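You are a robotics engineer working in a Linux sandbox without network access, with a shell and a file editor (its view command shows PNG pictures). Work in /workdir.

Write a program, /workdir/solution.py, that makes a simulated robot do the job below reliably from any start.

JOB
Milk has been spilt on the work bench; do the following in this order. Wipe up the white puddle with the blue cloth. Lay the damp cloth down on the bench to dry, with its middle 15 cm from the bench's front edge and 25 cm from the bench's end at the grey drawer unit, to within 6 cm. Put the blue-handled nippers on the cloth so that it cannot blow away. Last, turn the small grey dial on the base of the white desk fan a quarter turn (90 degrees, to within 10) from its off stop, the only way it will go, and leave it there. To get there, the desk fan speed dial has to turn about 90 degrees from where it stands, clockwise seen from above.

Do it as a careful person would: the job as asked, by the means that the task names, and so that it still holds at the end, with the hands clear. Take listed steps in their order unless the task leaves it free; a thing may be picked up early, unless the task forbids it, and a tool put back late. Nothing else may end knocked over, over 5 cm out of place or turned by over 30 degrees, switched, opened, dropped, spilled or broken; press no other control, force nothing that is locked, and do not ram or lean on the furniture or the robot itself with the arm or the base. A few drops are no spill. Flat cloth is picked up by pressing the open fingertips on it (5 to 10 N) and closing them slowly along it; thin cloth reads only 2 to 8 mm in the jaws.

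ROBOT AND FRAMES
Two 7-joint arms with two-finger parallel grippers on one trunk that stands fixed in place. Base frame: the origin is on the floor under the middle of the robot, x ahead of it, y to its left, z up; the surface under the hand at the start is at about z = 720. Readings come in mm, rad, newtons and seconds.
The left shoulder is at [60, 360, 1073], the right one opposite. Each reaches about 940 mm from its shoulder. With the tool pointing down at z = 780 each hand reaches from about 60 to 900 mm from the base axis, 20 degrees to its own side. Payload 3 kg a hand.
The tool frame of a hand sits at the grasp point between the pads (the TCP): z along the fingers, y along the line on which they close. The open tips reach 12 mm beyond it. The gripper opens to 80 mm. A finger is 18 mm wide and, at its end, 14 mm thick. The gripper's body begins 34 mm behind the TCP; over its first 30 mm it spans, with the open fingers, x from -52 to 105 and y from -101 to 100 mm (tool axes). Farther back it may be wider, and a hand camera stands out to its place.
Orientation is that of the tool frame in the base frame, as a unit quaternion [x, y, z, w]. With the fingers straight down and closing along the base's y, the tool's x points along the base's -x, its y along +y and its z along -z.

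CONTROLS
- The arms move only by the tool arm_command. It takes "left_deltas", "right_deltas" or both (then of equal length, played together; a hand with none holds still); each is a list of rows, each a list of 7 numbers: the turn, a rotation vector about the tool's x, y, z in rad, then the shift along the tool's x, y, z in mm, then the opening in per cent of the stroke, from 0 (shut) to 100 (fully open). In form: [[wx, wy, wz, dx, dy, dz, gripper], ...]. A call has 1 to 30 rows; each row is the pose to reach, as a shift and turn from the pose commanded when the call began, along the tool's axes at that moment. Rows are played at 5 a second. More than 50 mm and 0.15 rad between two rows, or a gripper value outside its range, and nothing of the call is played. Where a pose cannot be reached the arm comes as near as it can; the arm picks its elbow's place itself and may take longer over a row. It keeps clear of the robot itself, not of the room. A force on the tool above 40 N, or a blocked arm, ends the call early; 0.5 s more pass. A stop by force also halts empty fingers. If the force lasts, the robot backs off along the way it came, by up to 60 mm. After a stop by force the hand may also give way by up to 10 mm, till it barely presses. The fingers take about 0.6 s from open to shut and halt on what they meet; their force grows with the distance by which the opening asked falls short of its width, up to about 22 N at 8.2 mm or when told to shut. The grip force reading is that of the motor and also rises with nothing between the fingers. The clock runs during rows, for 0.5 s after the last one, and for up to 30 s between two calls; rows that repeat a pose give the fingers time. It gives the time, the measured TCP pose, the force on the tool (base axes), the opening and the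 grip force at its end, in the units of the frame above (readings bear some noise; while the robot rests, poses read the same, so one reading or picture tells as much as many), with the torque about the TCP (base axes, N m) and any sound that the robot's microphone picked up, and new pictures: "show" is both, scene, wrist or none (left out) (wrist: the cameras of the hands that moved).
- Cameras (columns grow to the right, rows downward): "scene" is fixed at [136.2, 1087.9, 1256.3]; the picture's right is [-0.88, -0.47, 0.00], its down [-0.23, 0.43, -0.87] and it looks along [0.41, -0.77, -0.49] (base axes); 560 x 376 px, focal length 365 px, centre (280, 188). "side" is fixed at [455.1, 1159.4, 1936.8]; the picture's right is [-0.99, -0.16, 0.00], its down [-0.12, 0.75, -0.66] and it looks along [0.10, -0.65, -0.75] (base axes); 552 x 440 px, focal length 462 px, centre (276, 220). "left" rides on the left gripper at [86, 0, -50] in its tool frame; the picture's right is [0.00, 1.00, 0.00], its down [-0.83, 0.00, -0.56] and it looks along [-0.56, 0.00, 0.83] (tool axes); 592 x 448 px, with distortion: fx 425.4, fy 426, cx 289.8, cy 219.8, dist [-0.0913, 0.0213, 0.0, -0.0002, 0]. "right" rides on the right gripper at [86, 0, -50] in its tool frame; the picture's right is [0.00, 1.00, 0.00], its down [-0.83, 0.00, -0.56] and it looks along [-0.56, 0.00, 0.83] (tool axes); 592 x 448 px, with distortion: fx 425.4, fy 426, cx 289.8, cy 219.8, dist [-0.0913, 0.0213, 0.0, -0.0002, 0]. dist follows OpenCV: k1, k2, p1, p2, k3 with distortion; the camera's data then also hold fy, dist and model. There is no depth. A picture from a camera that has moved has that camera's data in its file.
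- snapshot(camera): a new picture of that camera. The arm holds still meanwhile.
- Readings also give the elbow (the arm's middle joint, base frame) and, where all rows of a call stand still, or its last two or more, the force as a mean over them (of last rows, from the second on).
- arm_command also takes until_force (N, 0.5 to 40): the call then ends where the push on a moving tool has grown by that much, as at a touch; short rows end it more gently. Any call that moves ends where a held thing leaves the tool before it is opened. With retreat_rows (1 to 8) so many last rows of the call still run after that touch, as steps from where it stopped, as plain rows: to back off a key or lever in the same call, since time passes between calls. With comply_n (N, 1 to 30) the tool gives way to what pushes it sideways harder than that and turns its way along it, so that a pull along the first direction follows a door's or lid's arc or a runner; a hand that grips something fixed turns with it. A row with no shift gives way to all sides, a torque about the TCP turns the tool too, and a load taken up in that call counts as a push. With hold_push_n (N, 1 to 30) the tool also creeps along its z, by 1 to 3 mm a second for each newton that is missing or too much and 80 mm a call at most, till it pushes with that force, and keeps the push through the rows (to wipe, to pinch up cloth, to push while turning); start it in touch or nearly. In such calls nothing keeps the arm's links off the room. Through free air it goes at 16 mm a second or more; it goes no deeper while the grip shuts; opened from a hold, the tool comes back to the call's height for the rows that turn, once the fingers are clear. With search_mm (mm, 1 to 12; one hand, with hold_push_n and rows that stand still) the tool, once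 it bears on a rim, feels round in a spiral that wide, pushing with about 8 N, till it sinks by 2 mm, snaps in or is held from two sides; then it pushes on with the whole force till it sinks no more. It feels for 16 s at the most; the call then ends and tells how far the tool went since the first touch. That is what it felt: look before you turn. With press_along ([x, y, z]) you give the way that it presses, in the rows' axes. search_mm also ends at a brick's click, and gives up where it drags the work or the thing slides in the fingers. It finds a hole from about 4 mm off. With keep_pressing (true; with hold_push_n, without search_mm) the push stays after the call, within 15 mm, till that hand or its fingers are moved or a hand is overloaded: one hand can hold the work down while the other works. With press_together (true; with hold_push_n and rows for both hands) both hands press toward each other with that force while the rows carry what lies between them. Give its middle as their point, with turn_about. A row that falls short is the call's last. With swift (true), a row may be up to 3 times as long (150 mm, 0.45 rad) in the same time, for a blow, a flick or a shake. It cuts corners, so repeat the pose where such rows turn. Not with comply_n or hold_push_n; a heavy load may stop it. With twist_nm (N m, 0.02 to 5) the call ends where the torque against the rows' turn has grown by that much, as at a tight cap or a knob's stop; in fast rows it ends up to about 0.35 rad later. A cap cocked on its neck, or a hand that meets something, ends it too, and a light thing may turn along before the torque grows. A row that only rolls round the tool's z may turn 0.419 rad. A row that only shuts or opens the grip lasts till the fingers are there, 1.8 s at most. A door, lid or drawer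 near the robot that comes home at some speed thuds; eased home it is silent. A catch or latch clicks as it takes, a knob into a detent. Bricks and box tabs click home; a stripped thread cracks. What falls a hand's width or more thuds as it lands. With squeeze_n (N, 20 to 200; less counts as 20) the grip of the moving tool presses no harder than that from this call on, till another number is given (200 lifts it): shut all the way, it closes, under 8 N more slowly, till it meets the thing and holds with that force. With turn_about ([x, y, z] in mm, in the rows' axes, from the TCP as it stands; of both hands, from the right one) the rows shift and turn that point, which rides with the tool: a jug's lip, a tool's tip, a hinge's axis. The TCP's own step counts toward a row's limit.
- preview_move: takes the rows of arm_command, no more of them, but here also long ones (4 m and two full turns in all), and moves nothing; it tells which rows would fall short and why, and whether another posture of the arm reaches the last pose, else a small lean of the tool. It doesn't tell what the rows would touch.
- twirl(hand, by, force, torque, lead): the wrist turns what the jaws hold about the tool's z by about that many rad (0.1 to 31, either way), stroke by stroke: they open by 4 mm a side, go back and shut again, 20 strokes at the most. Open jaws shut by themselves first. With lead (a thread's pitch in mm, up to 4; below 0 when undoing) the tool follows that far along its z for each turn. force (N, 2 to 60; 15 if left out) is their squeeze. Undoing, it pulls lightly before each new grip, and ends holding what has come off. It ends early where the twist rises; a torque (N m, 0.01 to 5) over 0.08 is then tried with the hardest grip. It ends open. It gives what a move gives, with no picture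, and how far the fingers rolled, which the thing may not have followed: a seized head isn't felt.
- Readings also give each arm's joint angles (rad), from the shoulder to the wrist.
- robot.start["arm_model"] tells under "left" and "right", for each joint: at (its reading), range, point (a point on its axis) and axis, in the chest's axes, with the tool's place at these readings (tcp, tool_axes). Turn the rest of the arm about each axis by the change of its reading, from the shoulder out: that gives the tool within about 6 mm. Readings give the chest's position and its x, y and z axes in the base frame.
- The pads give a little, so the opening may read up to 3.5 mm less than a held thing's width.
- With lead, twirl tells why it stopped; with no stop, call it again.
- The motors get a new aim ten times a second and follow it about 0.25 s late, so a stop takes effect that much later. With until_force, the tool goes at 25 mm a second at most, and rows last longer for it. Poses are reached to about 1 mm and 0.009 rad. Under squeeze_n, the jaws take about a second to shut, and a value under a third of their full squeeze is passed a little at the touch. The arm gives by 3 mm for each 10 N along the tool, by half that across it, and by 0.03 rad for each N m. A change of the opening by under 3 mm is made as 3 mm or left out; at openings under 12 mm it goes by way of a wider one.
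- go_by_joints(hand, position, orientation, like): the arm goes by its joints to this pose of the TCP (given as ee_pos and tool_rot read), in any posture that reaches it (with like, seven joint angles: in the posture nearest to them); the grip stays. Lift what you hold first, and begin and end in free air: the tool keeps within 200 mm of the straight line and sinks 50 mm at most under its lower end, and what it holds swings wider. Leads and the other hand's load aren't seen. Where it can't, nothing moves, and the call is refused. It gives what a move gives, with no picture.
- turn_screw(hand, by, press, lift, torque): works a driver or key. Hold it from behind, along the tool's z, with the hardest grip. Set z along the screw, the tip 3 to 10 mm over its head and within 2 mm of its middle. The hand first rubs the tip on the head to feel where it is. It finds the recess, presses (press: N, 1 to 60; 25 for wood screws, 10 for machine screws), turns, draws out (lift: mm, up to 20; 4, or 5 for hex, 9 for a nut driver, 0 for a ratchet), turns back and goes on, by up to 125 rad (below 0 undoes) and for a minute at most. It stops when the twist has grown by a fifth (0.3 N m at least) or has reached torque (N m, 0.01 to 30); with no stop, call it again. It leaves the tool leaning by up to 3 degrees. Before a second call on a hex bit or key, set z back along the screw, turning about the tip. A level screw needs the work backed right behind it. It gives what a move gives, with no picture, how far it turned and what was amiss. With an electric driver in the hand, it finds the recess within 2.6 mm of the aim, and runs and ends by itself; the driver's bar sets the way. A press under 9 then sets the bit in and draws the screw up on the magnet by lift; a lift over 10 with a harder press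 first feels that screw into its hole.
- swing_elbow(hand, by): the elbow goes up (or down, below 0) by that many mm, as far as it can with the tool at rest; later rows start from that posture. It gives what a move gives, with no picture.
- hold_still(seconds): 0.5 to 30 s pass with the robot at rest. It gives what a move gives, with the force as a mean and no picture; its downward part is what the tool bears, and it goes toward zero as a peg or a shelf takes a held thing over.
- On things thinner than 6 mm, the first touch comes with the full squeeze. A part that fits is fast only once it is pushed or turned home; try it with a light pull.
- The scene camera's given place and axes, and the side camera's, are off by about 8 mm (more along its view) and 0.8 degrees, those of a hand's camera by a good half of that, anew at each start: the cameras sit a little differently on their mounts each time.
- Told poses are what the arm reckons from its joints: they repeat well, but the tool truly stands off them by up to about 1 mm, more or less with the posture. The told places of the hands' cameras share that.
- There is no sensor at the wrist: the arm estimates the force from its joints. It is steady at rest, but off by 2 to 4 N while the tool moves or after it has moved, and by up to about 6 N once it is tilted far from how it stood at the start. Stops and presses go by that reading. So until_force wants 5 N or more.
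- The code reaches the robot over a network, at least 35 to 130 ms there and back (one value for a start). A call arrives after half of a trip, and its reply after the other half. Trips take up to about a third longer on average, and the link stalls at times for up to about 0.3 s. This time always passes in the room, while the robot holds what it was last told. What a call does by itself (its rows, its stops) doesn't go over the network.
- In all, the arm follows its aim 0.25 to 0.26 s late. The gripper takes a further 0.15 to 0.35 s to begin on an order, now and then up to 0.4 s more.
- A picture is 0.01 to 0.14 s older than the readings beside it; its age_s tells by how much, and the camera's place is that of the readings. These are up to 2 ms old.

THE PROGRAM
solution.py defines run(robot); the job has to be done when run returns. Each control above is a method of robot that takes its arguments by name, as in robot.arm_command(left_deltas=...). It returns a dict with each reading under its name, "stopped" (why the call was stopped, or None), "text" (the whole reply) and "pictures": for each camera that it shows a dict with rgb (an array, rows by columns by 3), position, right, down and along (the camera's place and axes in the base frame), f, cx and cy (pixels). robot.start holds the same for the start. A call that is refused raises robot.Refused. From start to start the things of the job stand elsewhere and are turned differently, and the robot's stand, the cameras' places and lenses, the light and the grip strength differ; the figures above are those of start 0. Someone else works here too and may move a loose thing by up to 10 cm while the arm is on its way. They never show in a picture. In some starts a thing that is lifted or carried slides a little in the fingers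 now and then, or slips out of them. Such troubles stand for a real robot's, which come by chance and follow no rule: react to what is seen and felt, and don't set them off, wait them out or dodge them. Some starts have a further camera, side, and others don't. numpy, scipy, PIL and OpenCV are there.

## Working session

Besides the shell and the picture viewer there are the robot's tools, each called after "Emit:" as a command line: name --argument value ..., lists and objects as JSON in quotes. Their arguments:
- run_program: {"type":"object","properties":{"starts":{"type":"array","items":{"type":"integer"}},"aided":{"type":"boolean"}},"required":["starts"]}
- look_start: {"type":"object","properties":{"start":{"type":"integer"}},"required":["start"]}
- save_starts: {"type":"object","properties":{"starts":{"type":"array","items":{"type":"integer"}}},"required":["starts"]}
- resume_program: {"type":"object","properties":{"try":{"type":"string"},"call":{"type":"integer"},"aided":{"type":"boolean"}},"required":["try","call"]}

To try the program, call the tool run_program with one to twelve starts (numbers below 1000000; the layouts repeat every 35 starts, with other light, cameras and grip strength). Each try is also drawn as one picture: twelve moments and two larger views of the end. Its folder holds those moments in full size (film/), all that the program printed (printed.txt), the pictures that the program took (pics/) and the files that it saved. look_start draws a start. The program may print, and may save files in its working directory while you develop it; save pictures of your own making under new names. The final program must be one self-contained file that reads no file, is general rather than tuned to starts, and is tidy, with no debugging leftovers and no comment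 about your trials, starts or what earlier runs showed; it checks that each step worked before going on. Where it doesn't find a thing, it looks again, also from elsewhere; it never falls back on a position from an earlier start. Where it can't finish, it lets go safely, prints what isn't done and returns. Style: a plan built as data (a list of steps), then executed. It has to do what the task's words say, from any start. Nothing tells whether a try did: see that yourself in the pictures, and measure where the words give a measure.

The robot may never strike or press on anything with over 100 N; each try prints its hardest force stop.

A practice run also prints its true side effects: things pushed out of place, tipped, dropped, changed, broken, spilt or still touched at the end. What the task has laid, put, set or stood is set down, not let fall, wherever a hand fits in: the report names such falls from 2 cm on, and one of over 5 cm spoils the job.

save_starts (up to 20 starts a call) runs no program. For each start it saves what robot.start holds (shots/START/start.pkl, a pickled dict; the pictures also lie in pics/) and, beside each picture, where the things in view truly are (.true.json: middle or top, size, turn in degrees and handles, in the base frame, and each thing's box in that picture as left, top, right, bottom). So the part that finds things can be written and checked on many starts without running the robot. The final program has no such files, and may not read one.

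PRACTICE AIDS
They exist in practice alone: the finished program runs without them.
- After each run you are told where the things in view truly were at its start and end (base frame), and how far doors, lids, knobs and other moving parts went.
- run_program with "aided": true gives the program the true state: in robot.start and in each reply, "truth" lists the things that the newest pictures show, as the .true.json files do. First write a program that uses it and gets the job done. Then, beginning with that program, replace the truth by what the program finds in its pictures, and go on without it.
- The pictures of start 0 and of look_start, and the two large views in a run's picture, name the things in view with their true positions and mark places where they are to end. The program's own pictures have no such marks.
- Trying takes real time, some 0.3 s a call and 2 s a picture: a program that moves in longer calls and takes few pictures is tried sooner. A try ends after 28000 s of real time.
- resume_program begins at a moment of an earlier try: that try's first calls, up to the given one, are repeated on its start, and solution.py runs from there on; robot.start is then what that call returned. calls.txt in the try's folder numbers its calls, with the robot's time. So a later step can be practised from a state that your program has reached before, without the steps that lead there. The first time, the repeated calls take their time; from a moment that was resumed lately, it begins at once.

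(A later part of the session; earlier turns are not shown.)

Emit:
run_program --starts '[219,220,222,224,225,226,241,242,243,214,240,235]'

```text
start 219: the program ran to its end; ended at 279 s after 167 calls; force stops 0; side effects: none; picture: runs/024_start219/film.png
truly, at the start (base frame, mm): microfibre cloth middle [502.0, 298.0, 723.0], its own corners [[403.0, 402.0, 725.0], [398.0, 205.0, 723.0], [596.0, 198.0, 723.0], [602.0, 395.0, 724.0]], 100% lying open; bare front of the bench top [325.0, 180.0, 720.0], turned -90.0 degrees; blue end nippers middle [627.0, -273.0, 725.0], turned -86.0 degrees; desk fan speed dial middle [785.0, -250.0, 767.0], turned to 0.0 degrees (shut 0.0, open 120.0); desk fan vanes middle [813.0, -250.0, 985.0], turned to 0.0 degrees (shut 0.0, open 180.0); single notch middle [555.0, 120.0, 726.0], turned -90.0 degrees; spare end of the long tie wire middle [495.0, 121.0, 720.0], turned to 0.0 degrees (shut -130.0, open 130.0); single runner middle [600.0, 120.0, 742.0], turned -90.0 degrees; spare end of the long tie wire middle [475.0, 121.0, 720.0], turned to 0.0 degrees (shut -130.0, open 130.0); spare end of the long tie wire middle [495.0, 104.0, 720.0], turned to -0.0 degrees (shut -130.0, open 130.0); spare end of the long tie wire middle [515.0, 104.0, 720.0], turned to -0.0 degrees (shut -130.0, open 130.0); spare end of the long tie wire middle [475.0, 104.0, 720.0], turned to -0.0 degrees (shut -130.0, open 130.0); spare end of the long tie wire middle [496.0, 86.0, 720.0], turned 91.0 degrees; spare end of the long tie wire middle [476.0, 86.0, 720.0], turned 91.0 degrees; single notch middle [555.0, 75.0, 726.0], turned -75.0 degrees; single runner middle [600.0, 75.0, 742.0], turned -70.0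 degrees
truly, at the end (base frame, mm): microfibre cloth middle [352.0, -150.0, 723.0], its own corners [[252.0, -48.0, 725.0], [249.0, -245.0, 723.0], [445.0, -250.0, 723.0], [450.0, -53.0, 724.0]], 100% lying open; bare front of the bench top [325.0, 180.0, 720.0], turned -90.0 degrees; blue end nippers middle [359.0, -152.0, 730.0], turned -87.0 degrees; desk fan speed dial middle [784.0, -253.0, 767.0], turned to 93.1 degrees (shut 0.0, open 120.0); hand brush middle [560.0, -820.0, 929.0], turned -90.0 degrees
truly, parts that move: desk fan speed dial turns from 0 (shut) to 120 (open) degrees: 0 at the start, 0 to 93.1 on the way, 93.1 at the end; desk fan vanes turns from 0 (shut) to 180 (open) degrees: 0 at the start, 0 to 31389.1 on the way, 31389.1 at the end; spare end of the long tie wire turns from -130 (shut) to 130 (open) degrees: 0 at the start, 0 to 0 on the way, 0 at the end; spare end of the long tie wire turns from -130 (shut) to 130 (open) degrees: 0 at the start, 0 to 0 on the way, 0 at the end; spare end of the long tie wire turns from -130 (shut) to 130 (open) degrees: -0 at the start, -0 to -0 on the way, -0 at the end; spare end of the long tie wire turns from -130 (shut) to 130 (open) degrees: -0 at the start, -0 to -0 on the way, -0 at the end; spare end of the long tie wire turns from -130 (shut) to 130 (open) degrees: -0 at the start, -0 to -0 on the way, -0 at the end; handle of the blue end nippers turns from 0 (shut) to 15 (open) degrees: 15 at the start, -0 to 15 on the way, 15 at the end
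The dial stands at 0 degrees.
The dial stands at 93 degrees.
All done.

start 220: the program ran to its end; ended at 344 s after 202 calls; force stops 2, the hardest at 40 N; side effects: none; picture: runs/024_start220/film.png
truly, at the start (base frame, mm): microfibre cloth middle [503.0, 398.0, 723.0], its own corners [[403.0, 501.0, 725.0], [398.0, 304.0, 723.0], [596.0, 298.0, 723.0], [602.0, 495.0, 724.0]], 100% lying open; bare front of the bench top [325.0, 280.0, 720.0], turned -90.0 degrees; blue end nippers middle [638.0, -149.0, 725.0], turned 93.0 degrees; desk fan speed dial middle [785.0, -150.0, 767.0], turned to 0.0 degrees (shut 0.0, open 120.0); desk fan vanes middle [813.0, -150.0, 985.0], turned to 0.0 degrees (shut 0.0, open 180.0); desk fan middle [855.0, -150.0, 919.0], turned -90.0 degrees; handle of the blue end nippers middle [657.0, -146.0, 725.0], turned to 15.0 degrees (shut 0.0, open 15.0); single runner middle [600.0, 220.0, 742.0], turned -90.0 degrees; single runner middle [600.0, 175.0, 742.0], turned -70.0 degrees; single notch middle [555.0, 220.0, 726.0], turned -90.0 degrees; green tub middle [670.0, 10.0, 753.0], turned -90.0 degrees; single notch middle [555.0, 175.0, 726.0], turned -75.0 degrees; single runner middle [600.0, 130.0, 742.0], turned -50.0 degrees; white tub middle [700.0, 140.0, 753.0], turned -90.0 degrees; single notch middle [555.0, 130.0, 726.0], turned -60.0 degrees; parts scale tare button middle [784.0, 315.0, 739.0], slid to -0.0 (shut 0.0, open 2.0)
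truly, at the end (base frame, mm): microfibre cloth middle [347.0, -47.0, 723.0], its own corners [[247.0, 56.0, 725.0], [244.0, -141.0, 723.0], [440.0, -146.0, 723.0], [446.0, 51.0, 724.0]], 100% lying open; bare front of the bench top [325.0, 280.0, 720.0], turned -90.0 degrees; blue end nippers middle [338.0, -51.0, 730.0], turned 95.0 degrees; desk fan speed dial middle [785.0, -151.0, 767.0], turned to 92.0 degrees (shut 0.0, open 120.0); hand brush middle [560.0, -720.0, 929.0], turned -90.0 degrees; shaft with a handle middle [638.0, 500.0, 728.0], turned -177.0 degrees
truly, parts that move: desk fan speed dial turns from 0 (shut) to 120 (open) degrees: 0 at the start, 0 to 92 on the way, 92 at the end; desk fan vanes turns from 0 (shut) to 180 (open) degrees: 0 at the start, 0 to 91098 on the way, 91098 at the end; handle of the blue end nippers turns from 0 (shut) to 15 (open) degrees: 15 at the start, 15 to 15 on the way, 15 at the end; parts scale tare button slides from 0 (shut) to 2 (open) mm: -0 at the start, -0 to -0 on the way, -0 at the end; spare end of the long tie wire turns from -130 (shut) to 130 (open) degrees: 0 at the start, 0 to 0 on the way, 0 at the end; spare end of the long tie wire turns from -130 (shut) to 130 (open) degrees: 0 at the start, 0 to 0 on the way, 0 at the end; spare end of the long tie wire turns from -130 (shut) to 130 (open) degrees: 0 at the start, 0 to 0 on the way, 0 at the end; spare end of the long tie wire turns from -130 (shut) to 130 (open) degrees: 0 at the start, 0 to 0 on the way, 0 at the end
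The dial stands at 0 degrees.
turn the fan's dial: stopped in row 3 (right hand): the force on the tool passed its limit at 40 N (the readings are from after the stop); the commanded pose is now the measured one
The dial stands at 30 degrees.
turn the fan's dial: stopped in row 3 (right hand): the force on the tool passed its limit at 40 N (the readings are from after the stop); the commanded pose is now the measured one
The dial stands at 60 degrees.
The dial stands at 93 degrees.
All done.

start 222: the program ran to its end; ended at 277 s after 166 calls; force stops 0; side effects: none; picture: runs/024_start222/film.png
truly, at the start (base frame, mm): microfibre cloth middle [503.0, 248.0, 723.0], its own corners [[403.0, 351.0, 725.0], [398.0, 154.0, 723.0], [596.0, 148.0, 723.0], [602.0, 345.0, 724.0]], 100% lying open; bare front of the bench top [325.0, 130.0, 720.0], turned -90.0 degrees; blue end nippers middle [639.0, -288.0, 725.0], turned -22.0 degrees; desk fan speed dial middle [785.0, -300.0, 767.0], turned to 0.0 degrees (shut 0.0, open 120.0); single runner middle [600.0, 70.0, 742.0], turned -90.0 degrees; single notch middle [555.0, 70.0, 726.0], turned -90.0 degrees; desk fan vanes middle [813.0, -300.0, 985.0], turned to 0.0 degrees (shut 0.0, open 180.0); handle of the blue end nippers middle [633.0, -307.0, 725.0], turned to 15.0 degrees (shut 0.0, open 15.0); single runner middle [600.0, 25.0, 742.0], turned -70.0 degrees; parts scale tare button middle [784.0, 165.0, 739.0], slid to -0.0 (shut 0.0, open 2.0); spare end of the long tie wire middle [477.0, -79.0, 720.0], turned to 0.0 degrees (shut -130.0, open 130.0); shaft with a handle middle [638.0, 350.0, 728.0], turned -177.0 degrees; single notch middle [555.0, 25.0, 726.0], turned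 -75.0 degrees; spare end of the long tie wire middle [497.0, -79.0, 720.0], turned to 0.0 degrees (shut -130.0, open 130.0); umbrella shaft middle [673.0, 350.0, 724.0], turned 0.0 degrees; white tub middle [700.0, -10.0, 753.0], turned -90.0 degrees
truly, at the end (base frame, mm): microfibre cloth middle [353.0, -204.0, 723.0], its own corners [[251.0, -102.0, 725.0], [252.0, -300.0, 723.0], [447.0, -302.0, 723.0], [450.0, -105.0, 724.0]], 100% lying open; bare front of the bench top [325.0, 130.0, 720.0], turned -90.0 degrees; blue end nippers middle [353.0, -196.0, 730.0], turned -25.0 degrees; desk fan speed dial middle [785.0, -300.0, 767.0], turned to 89.0 degrees (shut 0.0, open 120.0); hand brush middle [560.0, -870.0, 929.0], turned -90.0 degrees
truly, parts that move: desk fan speed dial turns from 0 (shut) to 120 (open) degrees: 0 at the start, 0 to 89 on the way, 89 at the end; desk fan vanes turns from 0 (shut) to 180 (open) degrees: 0 at the start, 0 to 28050.5 on the way, 28050.5 at the end; handle of the blue end nippers turns from 0 (shut) to 15 (open) degrees: 15 at the start, 15 to 15 on the way, 15 at the end; parts scale tare button slides from 0 (shut) to 2 (open) mm: -0 at the start, -0 to -0 on the way, -0 at the end; spare end of the long tie wire turns from -130 (shut) to 130 (open) degrees: 0 at the start, 0 to 0 on the way, 0 at the end; spare end of the long tie wire turns from -130 (shut) to 130 (open) degrees: 0 at the start, 0 to 0 on the way, 0 at the end; spare end of the long tie wire turns from -130 (shut) to 130 (open) degrees: 0 at the start, 0 to 0 on the way, 0 at the end; spare end of the long tie wire turns from -130 (shut) to 130 (open) degrees: 0 at the start, 0 to 0 on the way, 0 at the end
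The dial stands at 0 degrees.
The dial stands at 91 degrees.
All done.

start 224: the program ran to its end; ended at 283 s after 168 calls; force stops 0; side effects: none; picture: runs/024_start224/film.png
truly, at the start (base frame, mm): microfibre cloth middle [502.0, 198.0, 723.0], its own corners [[403.0, 302.0, 725.0], [398.0, 105.0, 723.0], [596.0, 98.0, 723.0], [602.0, 295.0, 724.0]], 100% lying open; bare front of the bench top [325.0, 80.0, 720.0], turned -90.0 degrees; blue end nippers middle [669.0, -345.0, 725.0], turned 147.0 degrees; desk fan speed dial middle [785.0, -350.0, 767.0], turned to 0.0 degrees (shut 0.0, open 120.0); desk fan vanes middle [813.0, -350.0, 985.0], turned to 0.0 degrees (shut 0.0, open 180.0); handle of the blue end nippers middle [678.0, -327.0, 725.0], turned to 15.0 degrees (shut 0.0, open 15.0); green tub middle [670.0, -190.0, 753.0], turned -90.0 degrees; spare end of the long tie wire middle [517.0, -146.0, 720.0], turned to 0.0 degrees (shut -130.0, open 130.0); spare end of the long tie wire middle [477.0, -146.0, 720.0], turned to 0.0 degrees (shut -130.0, open 130.0); spare end of the long tie wire middle [517.0, -129.0, 720.0], turned to 0.0 degrees (shut -130.0, open 130.0); spare end of the long tie wire middle [497.0, -129.0, 720.0], turned to 0.0 degrees (shut -130.0, open 130.0); desk fan middle [855.0, -350.0, 919.0], turned -90.0 degrees; spare end of the long tie wire middle [477.0, -129.0, 720.0], turned to 0.0 degrees (shut -130.0, open 130.0); single runner middle [600.0, 20.0, 742.0], turned -90.0 degrees; spare end of the long tie wire middle [497.0, -111.0, 720.0], turned -89.0 degrees; spare end of the long tie wire middle [477.0, -111.0, 720.0], turned -89.0 degrees
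truly, at the end (base frame, mm): microfibre cloth middle [349.0, -250.0, 723.0], its own corners [[246.0, -149.0, 725.0], [248.0, -347.0, 723.0], [444.0, -348.0, 723.0], [445.0, -150.0, 724.0]], 100% lying open; bare front of the bench top [325.0, 80.0, 720.0], turned -90.0 degrees; blue end nippers middle [344.0, -256.0, 730.0], turned 137.0 degrees; desk fan speed dial middle [784.0, -348.0, 767.0], turned to 89.7 degrees (shut 0.0, open 120.0); umbrella handle middle [637.0, 591.0, 732.0], turned -177.0 degrees; handle of the blue end nippers middle [356.0, -240.0, 730.0], turned to 15.0 degrees (shut 0.0, open 15.0)
truly, parts that move: desk fan speed dial turns from 0 (shut) to 120 (open) degrees: 0 at the start, 0 to 89.7 on the way, 89.7 at the end; desk fan vanes turns from 0 (shut) to 180 (open) degrees: 0 at the start, 0 to 30831.2 on the way, 30831.2 at the end; handle of the blue end nippers turns from 0 (shut) to 15 (open) degrees: 15 at the start, 15 to 15 on the way, 15 at the end; spare end of the long tie wire turns from -130 (shut) to 130 (open) degrees: 0 at the start, 0 to 0 on the way, 0 at the end; spare end of the long tie wire turns from -130 (shut) to 130 (open) degrees: 0 at the start, 0 to 0 on the way, 0 at the end; spare end of the long tie wire turns from -130 (shut) to 130 (open) degrees: 0 at the start, 0 to 0 on the way, 0 at the end; spare end of the long tie wire turns from -130 (shut) to 130 (open) degrees: 0 at the start, 0 to 0 on the way, 0 at the end; spare end of the long tie wire turns from -130 (shut) to 130 (open) degrees: 0 at the start, 0 to 0 on the way, 0 at the end
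The dial stands at 0 degrees.
The dial stands at 92 degrees.
All done.

start 225: the program ran to its end; ended at 284 s after 167 calls; force stops 0; side effects: none; picture: runs/024_start225/film.png
truly, at the start (base frame, mm): microfibre cloth middle [502.0, 248.0, 723.0], its own corners [[403.0, 352.0, 725.0], [398.0, 155.0, 723.0], [596.0, 148.0, 723.0], [602.0, 345.0, 724.0]], 100% lying open; bare front of the bench top [325.0, 130.0, 720.0], turned -90.0 degrees; blue end nippers middle [667.0, -306.0, 725.0], turned 69.0 degrees; desk fan speed dial middle [785.0, -300.0, 767.0], turned to 0.0 degrees (shut 0.0, open 120.0); desk fan vanes middle [813.0, -300.0, 985.0], turned to 0.0 degrees (shut 0.0, open 180.0); single runner middle [600.0, 70.0, 742.0], turned -90.0 degrees; handle of the blue end nippers middle [686.0, -312.0, 725.0], turned to 15.0 degrees (shut 0.0, open 15.0); parts scale tare button middle [784.0, 165.0, 739.0], slid to -0.0 (shut 0.0, open 2.0); desk fan middle [855.0, -300.0, 919.0], turned -90.0 degrees; green tub middle [670.0, -140.0, 753.0], turned -90.0 degrees; single runner middle [600.0, 25.0, 742.0], turned -70.0 degrees; single notch middle [555.0, 70.0, 726.0], turned -90.0 degrees; shaft with a handle middle [638.0, 350.0, 728.0], turned -177.0 degrees; white tub middle [700.0, -10.0, 753.0], turned -90.0 degrees; umbrella shaft middle [672.0, 350.0, 724.0], turned 0.0 degrees; umbrella shaft middle [706.0, 350.0, 724.0], turned 0.0 degrees
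truly, at the end (base frame, mm): microfibre cloth middle [353.0, -203.0, 723.0], its own corners [[251.0, -102.0, 725.0], [251.0, -299.0, 723.0], [447.0, -301.0, 723.0], [450.0, -104.0, 724.0]], 100% lying open; bare front of the bench top [325.0, 130.0, 720.0], turned -90.0 degrees; blue end nippers middle [348.0, -200.0, 730.0], turned 72.0 degrees; desk fan speed dial middle [784.0, -301.0, 767.0], turned to 91.8 degrees (shut 0.0, open 120.0); hand brush middle [560.0, -870.0, 929.0], turned -90.0 degrees; umbrella handle middle [637.0, 641.0, 732.0], turned -177.0 degrees
truly, parts that move: desk fan speed dial turns from 0 (shut) to 120 (open) degrees: 0 at the start, 0 to 91.8 on the way, 91.8 at the end; desk fan vanes turns from 0 (shut) to 180 (open) degrees: 0 at the start, 0 to 32955.1 on the way, 32955.1 at the end; handle of the blue end nippers turns from 0 (shut) to 15 (open) degrees: 15 at the start, 15 to 15 on the way, 15 at the end; parts scale tare button slides from 0 (shut) to 2 (open) mm: -0 at the start, -0 to -0 on the way, -0 at the end; spare end of the long tie wire turns from -130 (shut) to 130 (open) degrees: 0 at the start, 0 to 0 on the way, 0 at the end; spare end of the long tie wire turns from -130 (shut) to 130 (open) degrees: 0 at the start, 0 to 0 on the way, 0 at the end; spare end of the long tie wire turns from -130 (shut) to 130 (open) degrees: 0 at the start, 0 to 0 on the way, 0 at the end; spare end of the long tie wire turns from -130 (shut) to 130 (open) degrees: 0 at the start, 0 to 0 on the way, 0 at the end
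The dial stands at 0 degrees.
The dial stands at 92 degrees.
All done.

start 226: the program ran to its end; ended at 292 s after 173 calls; force stops 0; side effects: none; picture: runs/024_start226/film.png
truly, at the start (base frame, mm): microfibre cloth middle [502.0, 198.0, 723.0], its own corners [[403.0, 302.0, 725.0], [398.0, 105.0, 723.0], [596.0, 98.0, 723.0], [602.0, 295.0, 724.0]], 100% lying open; bare front of the bench top [325.0, 80.0, 720.0], turned -90.0 degrees; blue end nippers middle [444.0, -462.0, 725.0], turned -87.0 degrees; desk fan speed dial middle [785.0, -350.0, 767.0], turned to 0.0 degrees (shut 0.0, open 120.0); handle of the blue end nippers middle [424.0, -464.0, 725.0], turned to 15.0 degrees (shut 0.0, open 15.0); desk fan vanes middle [813.0, -350.0, 985.0], turned to 0.0 degrees (shut 0.0, open 180.0); single notch middle [555.0, 20.0, 726.0], turned -90.0 degrees; single notch middle [555.0, -25.0, 726.0], turned -75.0 degrees; single runner middle [600.0, 20.0, 742.0], turned -90.0 degrees; single notch middle [555.0, -70.0, 726.0], turned -60.0 degrees; single runner middle [600.0, -25.0, 742.0], turned -70.0 degrees; single runner middle [600.0, -70.0, 742.0], turned -50.0 degrees; spare end of the long tie wire middle [477.0, -146.0, 720.0], turned to 0.0 degrees (shut -130.0, open 130.0); spare end of the long tie wire middle [497.0, -146.0, 720.0], turned to 0.0 degrees (shut -130.0, open 130.0)
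truly, at the end (base frame, mm): microfibre cloth middle [356.0, -247.0, 723.0], its own corners [[254.0, -146.0, 725.0], [255.0, -343.0, 723.0], [452.0, -345.0, 723.0], [453.0, -147.0, 724.0]], 100% lying open; bare front of the bench top [325.0, 80.0, 720.0], turned -90.0 degrees; blue end nippers middle [364.0, -249.0, 730.0], turned -88.0 degrees; desk fan speed dial middle [785.0, -350.0, 767.0], turned to 90.2 degrees (shut 0.0, open 120.0); umbrella handle middle [637.0, 591.0, 732.0], turned -177.0 degrees; handle of the blue end nippers middle [345.0, -251.0, 730.0], turned to 15.0 degrees (shut 0.0, open 15.0)
truly, parts that move: desk fan speed dial turns from 0 (shut) to 120 (open) degrees: 0 at the start, 0 to 90.2 on the way, 90.2 at the end; handle of the blue end nippers turns from 0 (shut) to 15 (open) degrees: 15 at the start, 15 to 15 on the way, 15 at the end; desk fan vanes turns from 0 (shut) to 180 (open) degrees: 0 at the start, 0 to 29922.6 on the way, 29922.6 at the end; spare end of the long tie wire turns from -130 (shut) to 130 (open) degrees: 0 at the start, 0 to 0 on the way, 0 at the end; spare end of the long tie wire turns from -130 (shut) to 130 (open) degrees: 0 at the start, 0 to 0 on the way, 0 at the end; parts scale tare button slides from 0 (shut) to 2 (open) mm: -0 at the start, -0 to -0 on the way, -0 at the end; spare end of the long tie wire turns from -130 (shut) to 130 (open) degrees: 0 at the start, 0 to 0 on the way, 0 at the end; spare end of the long tie wire turns from -130 (shut) to 130 (open) degrees: 0 at the start, 0 to 0 on the way, 0 at the end
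The dial stands at 0 degrees.
The dial stands at 93 degrees.
All done.

start 241: the program ran to its end; ended at 289 s after 169 calls; force stops 0; side effects: none; picture: runs/024_start241/film.png
truly, at the start (base frame, mm): microfibre cloth middle [552.0, 248.0, 723.0], its own corners [[453.0, 352.0, 725.0], [448.0, 155.0, 723.0], [646.0, 148.0, 723.0], [652.0, 345.0, 724.0]], 100% lying open; bare front of the bench top [375.0, 130.0, 720.0], turned -90.0 degrees; blue end nippers middle [698.0, -368.0, 725.0], turned 25.0 degrees; desk fan speed dial middle [835.0, -300.0, 767.0], turned to 0.0 degrees (shut 0.0, open 120.0); single notch middle [605.0, 70.0, 726.0], turned -90.0 degrees; single runner middle [650.0, 70.0, 742.0], turned -90.0 degrees; single notch middle [605.0, 25.0, 726.0], turned -75.0 degrees; single runner middle [650.0, 25.0, 742.0], turned -70.0 degrees; single notch middle [605.0, -20.0, 726.0], turned -60.0 degrees; single runner middle [650.0, -20.0, 742.0], turned -50.0 degrees; desk fan vanes middle [863.0, -300.0, 985.0], turned to 0.0 degrees (shut 0.0, open 180.0); spare end of the long tie wire middle [527.0, -61.0, 720.0], turned -89.0 degrees
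truly, at the end (base frame, mm): microfibre cloth middle [397.0, -198.0, 723.0], its own corners [[295.0, -97.0, 725.0], [295.0, -294.0, 723.0], [491.0, -296.0, 723.0], [494.0, -99.0, 724.0]], 100% lying open; bare front of the bench top [375.0, 130.0, 720.0], turned -90.0 degrees; blue end nippers middle [396.0, -188.0, 730.0], turned 26.0 degrees; desk fan speed dial middle [834.0, -301.0, 767.0], turned to 91.9 degrees (shut 0.0, open 120.0)
truly, parts that move: desk fan speed dial turns from 0 (shut) to 120 (open) degrees: 0 at the start, 0 to 91.9 on the way, 91.9 at the end; desk fan vanes turns from 0 (shut) to 180 (open) degrees: 0 at the start, 0 to 34420.9 on the way, 34420.9 at the end; handle of the blue end nippers turns from 0 (shut) to 15 (open) degrees: 15 at the start, 15 to 15 on the way, 15 at the end; spare end of the long tie wire turns from -130 (shut) to 130 (open) degrees: 0 at the start, 0 to 0 on the way, 0 at the end; spare end of the long tie wire turns from -130 (shut) to 130 (open) degrees: 0 at the start, 0 to 0 on the way, 0 at the end; spare end of the long tie wire turns from -130 (shut) to 130 (open) degrees: 0 at the start, 0 to 0 on the way, 0 at the end; spare end of the long tie wire turns from -130 (shut) to 130 (open) degrees: 0 at the start, 0 to 0 on the way, 0 at the end; spare end of the long tie wire turns from -130 (shut) to 130 (open) degrees: 0 at the start, 0 to 0 on the way, 0 at the end
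The dial stands at 0 degrees.
The dial stands at 92 degrees.
All done.

start 242: the program ran to its end; ended at 279 s after 169 calls; force stops 0; side effects: none; picture: runs/024_start242/film.png
truly, at the start (base frame, mm): microfibre cloth middle [553.0, 248.0, 723.0], its own corners [[453.0, 351.0, 725.0], [448.0, 154.0, 723.0], [646.0, 148.0, 723.0], [652.0, 345.0, 724.0]], 100% lying open; bare front of the bench top [375.0, 130.0, 720.0], turned -90.0 degrees; blue end nippers middle [720.0, -356.0, 725.0], turned -60.0 degrees; desk fan speed dial middle [835.0, -300.0, 767.0], turned to 0.0 degrees (shut 0.0, open 120.0); spare end of the long tie wire middle [525.0, 54.0, 720.0], turned to -0.0 degrees (shut -130.0, open 130.0); single notch middle [605.0, 70.0, 726.0], turned -90.0 degrees; spare end of the long tie wire middle [565.0, 54.0, 720.0], turned to -0.0 degrees (shut -130.0, open 130.0); spare end of the long tie wire middle [526.0, 36.0, 720.0], turned 91.0 degrees; spare end of the long tie wire middle [546.0, 36.0, 720.0], turned 91.0 degrees; single runner middle [650.0, 70.0, 742.0], turned -90.0 degrees; single notch middle [605.0, 25.0, 726.0], turned -75.0 degrees; single runner middle [650.0, 25.0, 742.0], turned -70.0 degrees; desk fan vanes middle [863.0, -300.0, 985.0], turned to 0.0 degrees (shut 0.0, open 180.0); single notch middle [605.0, -20.0, 726.0], turned -60.0 degrees; single runner middle [650.0, -20.0, 742.0], turned -50.0 degrees; spare end of the long tie wire middle [527.0, -61.0, 720.0], turned -89.0 degrees
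truly, at the end (base frame, mm): microfibre cloth middle [395.0, -196.0, 723.0], its own corners [[295.0, -93.0, 725.0], [291.0, -291.0, 723.0], [487.0, -296.0, 723.0], [493.0, -98.0, 724.0]], 100% lying open; bare front of the bench top [375.0, 130.0, 720.0], turned -90.0 degrees; blue end nippers middle [399.0, -192.0, 730.0], turned -63.0 degrees; desk fan speed dial middle [834.0, -300.0, 767.0], turned to 90.4 degrees (shut 0.0, open 120.0)
truly, parts that move: desk fan speed dial turns from 0 (shut) to 120 (open) degrees: 0 at the start, 0 to 90.9 on the way, 90.4 at the end; spare end of the long tie wire turns from -130 (shut) to 130 (open) degrees: -0 at the start, -0 to -0 on the way, -0 at the end; spare end of the long tie wire turns from -130 (shut) to 130 (open) degrees: -0 at the start, -0 to -0 on the way, -0 at the end; desk fan vanes turns from 0 (shut) to 180 (open) degrees: 0 at the start, 0 to 30932.7 on the way, 30932.7 at the end; handle of the blue end nippers turns from 0 (shut) to 15 (open) degrees: 15 at the start, 15 to 15 on the way, 15 at the end; spare end of the long tie wire turns from -130 (shut) to 130 (open) degrees: 0 at the start, 0 to 0 on the way, 0 at the end; spare end of the long tie wire turns from -130 (shut) to 130 (open) degrees: 0 at the start, 0 to 0 on the way, 0 at the end; spare end of the long tie wire turns from -130 (shut) to 130 (open) degrees: 0 at the start, 0 to 0 on the way, 0 at the end
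The dial stands at 0 degrees.
The dial stands at 93 degrees.
All done.

start 243: the program ran to its end; ended at 279 s after 168 calls; force stops 0; side effects: none; picture: runs/024_start243/film.png
truly, at the start (base frame, mm): microfibre cloth middle [553.0, 148.0, 723.0], its own corners [[453.0, 251.0, 725.0], [448.0, 54.0, 723.0], [646.0, 48.0, 723.0], [652.0, 245.0, 724.0]], 100% lying open; bare front of the bench top [375.0, 30.0, 720.0], turned -90.0 degrees; blue end nippers middle [728.0, -381.0, 725.0], turned -72.0 degrees; desk fan speed dial middle [835.0, -400.0, 767.0], turned to 0.0 degrees (shut 0.0, open 120.0); desk fan vanes middle [863.0, -400.0, 985.0], turned to 0.0 degrees (shut 0.0, open 180.0); handle of the blue end nippers middle [710.0, -389.0, 725.0], turned to 15.0 degrees (shut 0.0, open 15.0); single notch middle [605.0, -30.0, 726.0], turned -90.0 degrees; green tub middle [720.0, -240.0, 753.0], turned -90.0 degrees; spare end of the long tie wire middle [547.0, -196.0, 720.0], turned to 0.0 degrees (shut -130.0, open 130.0); spare end of the long tie wire middle [527.0, -196.0, 720.0], turned to 0.0 degrees (shut -130.0, open 130.0); spare end of the long tie wire middle [567.0, -196.0, 720.0], turned to 0.0 degrees (shut -130.0, open 130.0); single notch middle [605.0, -75.0, 726.0], turned -75.0 degrees; single runner middle [650.0, -30.0, 742.0], turned -90.0 degrees; spare end of the long tie wire middle [527.0, -179.0, 720.0], turned to 0.0 degrees (shut -130.0, open 130.0); spare end of the long tie wire middle [547.0, -161.0, 720.0], turned -89.0 degrees; single notch middle [605.0, -120.0, 726.0], turned -60.0 degrees
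truly, at the end (base frame, mm): microfibre cloth middle [398.0, -300.0, 723.0], its own corners [[297.0, -198.0, 725.0], [296.0, -396.0, 723.0], [491.0, -399.0, 723.0], [495.0, -202.0, 724.0]], 100% lying open; bare front of the bench top [375.0, 30.0, 720.0], turned -90.0 degrees; blue end nippers middle [405.0, -297.0, 730.0], turned -74.0 degrees; desk fan speed dial middle [835.0, -400.0, 767.0], turned to 90.3 degrees (shut 0.0, open 120.0); handle of the blue end nippers middle [387.0, -304.0, 730.0], turned to 15.0 degrees (shut 0.0, open 15.0)
truly, parts that move: desk fan speed dial turns from 0 (shut) to 120 (open) degrees: 0 at the start, 0 to 90.3 on the way, 90.3 at the end; desk fan vanes turns from 0 (shut) to 180 (open) degrees: 0 at the start, 0 to 28809.6 on the way, 28809.6 at the end; handle of the blue end nippers turns from 0 (shut) to 15 (open) degrees: 15 at the start, 15 to 15 on the way, 15 at the end; spare end of the long tie wire turns from -130 (shut) to 130 (open) degrees: 0 at the start, 0 to 0 on the way, 0 at the end; spare end of the long tie wire turns from -130 (shut) to 130 (open) degrees: 0 at the start, 0 to 0 on the way, 0 at the end; spare end of the long tie wire turns from -130 (shut) to 130 (open) degrees: 0 at the start, 0 to 0 on the way, 0 at the end; spare end of the long tie wire turns from -130 (shut) to 130 (open) degrees: 0 at the start, 0 to 0 on the way, 0 at the end; parts scale tare button slides from 0 (shut) to 2 (open) mm: -0 at the start, -0 to -0 on the way, -0 at the end
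The dial stands at 0 degrees.
The dial stands at 92 degrees.
All done.

start 214: the program ran to its end; ended at 314 s after 185 calls; force stops 1, the hardest at 40 N; side effects: none; picture: runs/024_start214/film.png
truly, at the start (base frame, mm): microfibre cloth middle [553.0, 298.0, 723.0], its own corners [[453.0, 401.0, 725.0], [448.0, 204.0, 723.0], [646.0, 198.0, 723.0], [652.0, 395.0, 724.0]], 100% lying open; bare front of the bench top [375.0, 180.0, 720.0], turned -90.0 degrees; blue end nippers middle [556.0, -75.0, 725.0], turned 17.0 degrees; desk fan speed dial middle [835.0, -250.0, 767.0], turned to 0.0 degrees (shut 0.0, open 120.0); desk fan vanes middle [863.0, -250.0, 985.0], turned to 0.0 degrees (shut 0.0, open 180.0); single runner middle [650.0, 120.0, 742.0], turned -90.0 degrees; single notch middle [605.0, 120.0, 726.0], turned -90.0 degrees; single runner middle [650.0, 75.0, 742.0], turned -70.0 degrees; single notch middle [605.0, 75.0, 726.0], turned -75.0 degrees; single runner middle [650.0, 30.0, 742.0], turned -50.0 degrees; white tub middle [750.0, 40.0, 753.0], turned -90.0 degrees; parts scale tare button middle [834.0, 215.0, 739.0], slid to -0.0 (shut 0.0, open 2.0); single notch middle [605.0, 30.0, 726.0], turned -60.0 degrees; shaft with a handle middle [688.0, 400.0, 728.0], turned -177.0 degrees; umbrella shaft middle [723.0, 400.0, 724.0], turned 0.0 degrees; umbrella shaft middle [757.0, 400.0, 724.0], turned 0.0 degrees
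truly, at the end (base frame, mm): microfibre cloth middle [397.0, -141.0, 723.0], its own corners [[295.0, -40.0, 725.0], [295.0, -238.0, 723.0], [492.0, -239.0, 723.0], [493.0, -42.0, 724.0]], 100% lying open; bare front of the bench top [375.0, 180.0, 720.0], turned -90.0 degrees; blue end nippers middle [397.0, -131.0, 730.0], turned 18.0 degrees; desk fan speed dial middle [833.0, -252.0, 767.0], turned to 92.7 degrees (shut 0.0, open 120.0); hand brush middle [610.0, -820.0, 929.0], turned -90.0 degrees
truly, parts that move: desk fan speed dial turns from 0 (shut) to 120 (open) degrees: 0 at the start, 0 to 92.7 on the way, 92.7 at the end; desk fan vanes turns from 0 (shut) to 180 (open) degrees: 0 at the start, 0 to 31086.1 on the way, 31086.1 at the end; parts scale tare button slides from 0 (shut) to 2 (open) mm: -0 at the start, -0 to -0 on the way, -0 at the end; handle of the blue end nippers turns from 0 (shut) to 15 (open) degrees: 15 at the start, 15 to 15 on the way, 15 at the end; spare end of the long tie wire turns from -130 (shut) to 130 (open) degrees: 0 at the start, 0 to 0 on the way, 0 at the end; spare end of the long tie wire turns from -130 (shut) to 130 (open) degrees: 0 at the start, 0 to 0 on the way, 0 at the end; spare end of the long tie wire turns from -130 (shut) to 130 (open) degrees: 0 at the start, 0 to 0 on the way, 0 at the end; spare end of the long tie wire turns from -130 (shut) to 130 (open) degrees: 0 at the start, 0 to 0 on the way, 0 at the end
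The dial stands at 0 degrees.
turn the fan's dial: stopped in row 2 (right hand): the force on the tool passed its limit at 40 N (the readings are from after the stop); the commanded pose is now the measured one
The dial stands at 93 degrees.
All done.

start 240: the program ran to its end; ended at 313 s after 186 calls; force stops 2, the hardest at 40 N; side effects: none; picture: runs/024_start240/film.png
truly, at the start (base frame, mm): microfibre cloth middle [552.0, 198.0, 723.0], its own corners [[453.0, 302.0, 725.0], [448.0, 105.0, 723.0], [646.0, 98.0, 723.0], [652.0, 295.0, 724.0]], 100% lying open; bare front of the bench top [375.0, 80.0, 720.0], turned -90.0 degrees; blue end nippers middle [519.0, -127.0, 726.0], turned -175.0 degrees; desk fan speed dial middle [835.0, -350.0, 767.0], turned to 0.0 degrees (shut 0.0, open 120.0); desk fan vanes middle [863.0, -350.0, 985.0], turned to 0.0 degrees (shut 0.0, open 180.0); single runner middle [650.0, 20.0, 742.0], turned -90.0 degrees; single notch middle [605.0, 20.0, 726.0], turned -90.0 degrees; green tub middle [720.0, -190.0, 753.0], turned -90.0 degrees; spare end of the long tie wire middle [565.0, 21.0, 720.0], turned to 0.0 degrees (shut -130.0, open 130.0); single runner middle [650.0, -25.0, 742.0], turned -70.0 degrees; spare end of the long tie wire middle [565.0, 4.0, 720.0], turned to 0.0 degrees (shut -130.0, open 130.0); shaft with a handle middle [688.0, 300.0, 728.0], turned -177.0 degrees; single notch middle [605.0, -25.0, 726.0], turned -75.0 degrees; spare end of the long tie wire middle [567.0, -146.0, 720.0], turned to -0.0 degrees (shut -130.0, open 130.0); spare end of the long tie wire middle [566.0, -14.0, 720.0], turned 91.0 degrees; desk fan middle [905.0, -350.0, 919.0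], turned -90.0 degrees
truly, at the end (base frame, mm): microfibre cloth middle [398.0, -248.0, 723.0], its own corners [[295.0, -148.0, 725.0], [298.0, -345.0, 723.0], [494.0, -345.0, 723.0], [493.0, -147.0, 724.0]], 100% lying open; bare front of the bench top [375.0, 80.0, 720.0], turned -90.0 degrees; blue end nippers middle [398.0, -256.0, 730.0], turned -175.0 degrees; desk fan speed dial middle [834.0, -350.0, 767.0], turned to 92.1 degrees (shut 0.0, open 120.0)
truly, parts that move: desk fan speed dial turns from 0 (shut) to 120 (open) degrees: 0 at the start, 0 to 92.1 on the way, 92.1 at the end; desk fan vanes turns from 0 (shut) to 180 (open) degrees: 0 at the start, 0 to 30578.7 on the way, 30578.7 at the end; spare end of the long tie wire turns from -130 (shut) to 130 (open) degrees: 0 at the start, 0 to 0 on the way, 0 at the end; spare end of the long tie wire turns from -130 (shut) to 130 (open) degrees: 0 at the start, 0 to 0 on the way, 0 at the end; spare end of the long tie wire turns from -130 (shut) to 130 (open) degrees: -0 at the start, -0 to -0 on the way, -0 at the end; spare end of the long tie wire turns from -130 (shut) to 130 (open) degrees: 0 at the start, 0 to 0 on the way, 0 at the end; handle of the blue end nippers turns from 0 (shut) to 15 (open) degrees: 15 at the start, 15 to 15 on the way, 15 at the end; spare end of the long tie wire turns from -130 (shut) to 130 (open) degrees: -0 at the start, -0 to -0 on the way, -0 at the end
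The dial stands at 0 degrees.
The dial stands at 94 degrees.
All done.

start 235: the program ran to its end; ended at 322 s after 188 calls; force stops 0; side effects: none; picture: runs/024_start235/film.png
truly, at the start (base frame, mm): microfibre cloth middle [502.0, 98.0, 723.0], its own corners [[403.0, 202.0, 725.0], [398.0, 5.0, 723.0], [596.0, -2.0, 723.0], [602.0, 195.0, 724.0]], 100% lying open; bare front of the bench top [325.0, -20.0, 720.0], turned -90.0 degrees; blue end nippers middle [355.0, -392.0, 725.0], turned -106.0 degrees; desk fan speed dial middle [785.0, -450.0, 767.0], turned to 0.0 degrees (shut 0.0, open 120.0); handle of the blue end nippers middle [335.0, -388.0, 725.0], turned to 15.0 degrees (shut 0.0, open 15.0); spare end of the long tie wire middle [476.0, -114.0, 720.0], turned 91.0 degrees; single notch middle [555.0, -80.0, 726.0], turned -90.0 degrees; spare end of the long tie wire middle [516.0, -114.0, 720.0], turned 91.0 degrees; single runner middle [600.0, -80.0, 742.0], turned -90.0 degrees; spare end of the long tie wire middle [477.0, -229.0, 720.0], turned to 0.0 degrees (shut -130.0, open 130.0); single notch middle [555.0, -125.0, 726.0], turned -75.0 degrees; spare end of the long tie wire middle [477.0, -211.0, 720.0], turned -89.0 degrees; spare end of the long tie wire middle [517.0, -246.0, 720.0], turned to 0.0 degrees (shut -130.0, open 130.0); single runner middle [600.0, -125.0, 742.0], turned -70.0 degrees; single notch middle [555.0, -170.0, 726.0], turned -60.0 degrees; single runner middle [600.0, -170.0, 742.0], turned -50.0 degrees
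truly, at the end (base frame, mm): microfibre cloth middle [349.0, -348.0, 723.0], its own corners [[246.0, -248.0, 725.0], [249.0, -445.0, 723.0], [445.0, -445.0, 723.0], [445.0, -248.0, 724.0]], 100% lying open; bare front of the bench top [325.0, -20.0, 720.0], turned -90.0 degrees; blue end nippers middle [358.0, -348.0, 730.0], turned -109.0 degrees; desk fan speed dial middle [785.0, -450.0, 767.0], turned to 90.7 degrees (shut 0.0, open 120.0); handle of the blue end nippers middle [339.0, -344.0, 730.0], turned to 15.0 degrees (shut 0.0, open 15.0); umbrella handle middle [637.0, 491.0, 732.0], turned -177.0 degrees
truly, parts that move: desk fan speed dial turns from 0 (shut) to 120 (open) degrees: 0 at the start, 0 to 90.7 on the way, 90.7 at the end; handle of the blue end nippers turns from 0 (shut) to 15 (open) degrees: 15 at the start, 15 to 15 on the way, 15 at the end; spare end of the long tie wire turns from -130 (shut) to 130 (open) degrees: 0 at the start, 0 to 0 on the way, 0 at the end; spare end of the long tie wire turns from -130 (shut) to 130 (open) degrees: 0 at the start, 0 to 0 on the way, 0 at the end; desk fan vanes turns from 0 (shut) to 180 (open) degrees: 0 at the start, 0 to 32348.1 on the way, 32348.1 at the end; spare end of the long tie wire turns from -130 (shut) to 130 (open) degrees: 0 at the start, 0 to 0 on the way, 0 at the end; spare end of the long tie wire turns from -130 (shut) to 130 (open) degrees: 0 at the start, 0 to 0 on the way, 0 at the end; spare end of the long tie wire turns from -130 (shut) to 130 (open) degrees: 0 at the start, 0 to 0 on the way, 0 at the end
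The dial stands at 0 degrees.
The dial stands at 93 degrees.
All done.
```

```bash
cd /workdir; ls; ls src dev; md5sum solution.py; wc -l src/*.py; ls runs 2>/dev/null | tail -5
```

```text
dev
pics
runs
shots
solution.py
src
start0
view
dev:
build.sh
clear.py
e1.py
e2.py
e3.py
e4.py
e5.py
e6.py
e7.py
e8.py
faults.py
geo.py
grasp_test.py
kin.py
lib0.py
mont.py
mounts.pkl
off.py
pk.py
pre.py
spy.py
sub.py
table.py
trace.py
wrist.py

src:
a_head.py
b_view.py
c_find.py
d_room.py
e_arm.py
f_job.py
g_plan.py
627654e43b466da88ed694ad7bfc99e6  solution.py
   91 src/a_head.py
  160 src/b_view.py
  258 src/c_find.py
  113 src/d_room.py
  174 src/e_arm.py
  395 src/f_job.py
   45 src/g_plan.py
 1236 total
024_start235
024_start240
024_start241
024_start242
024_start243
```

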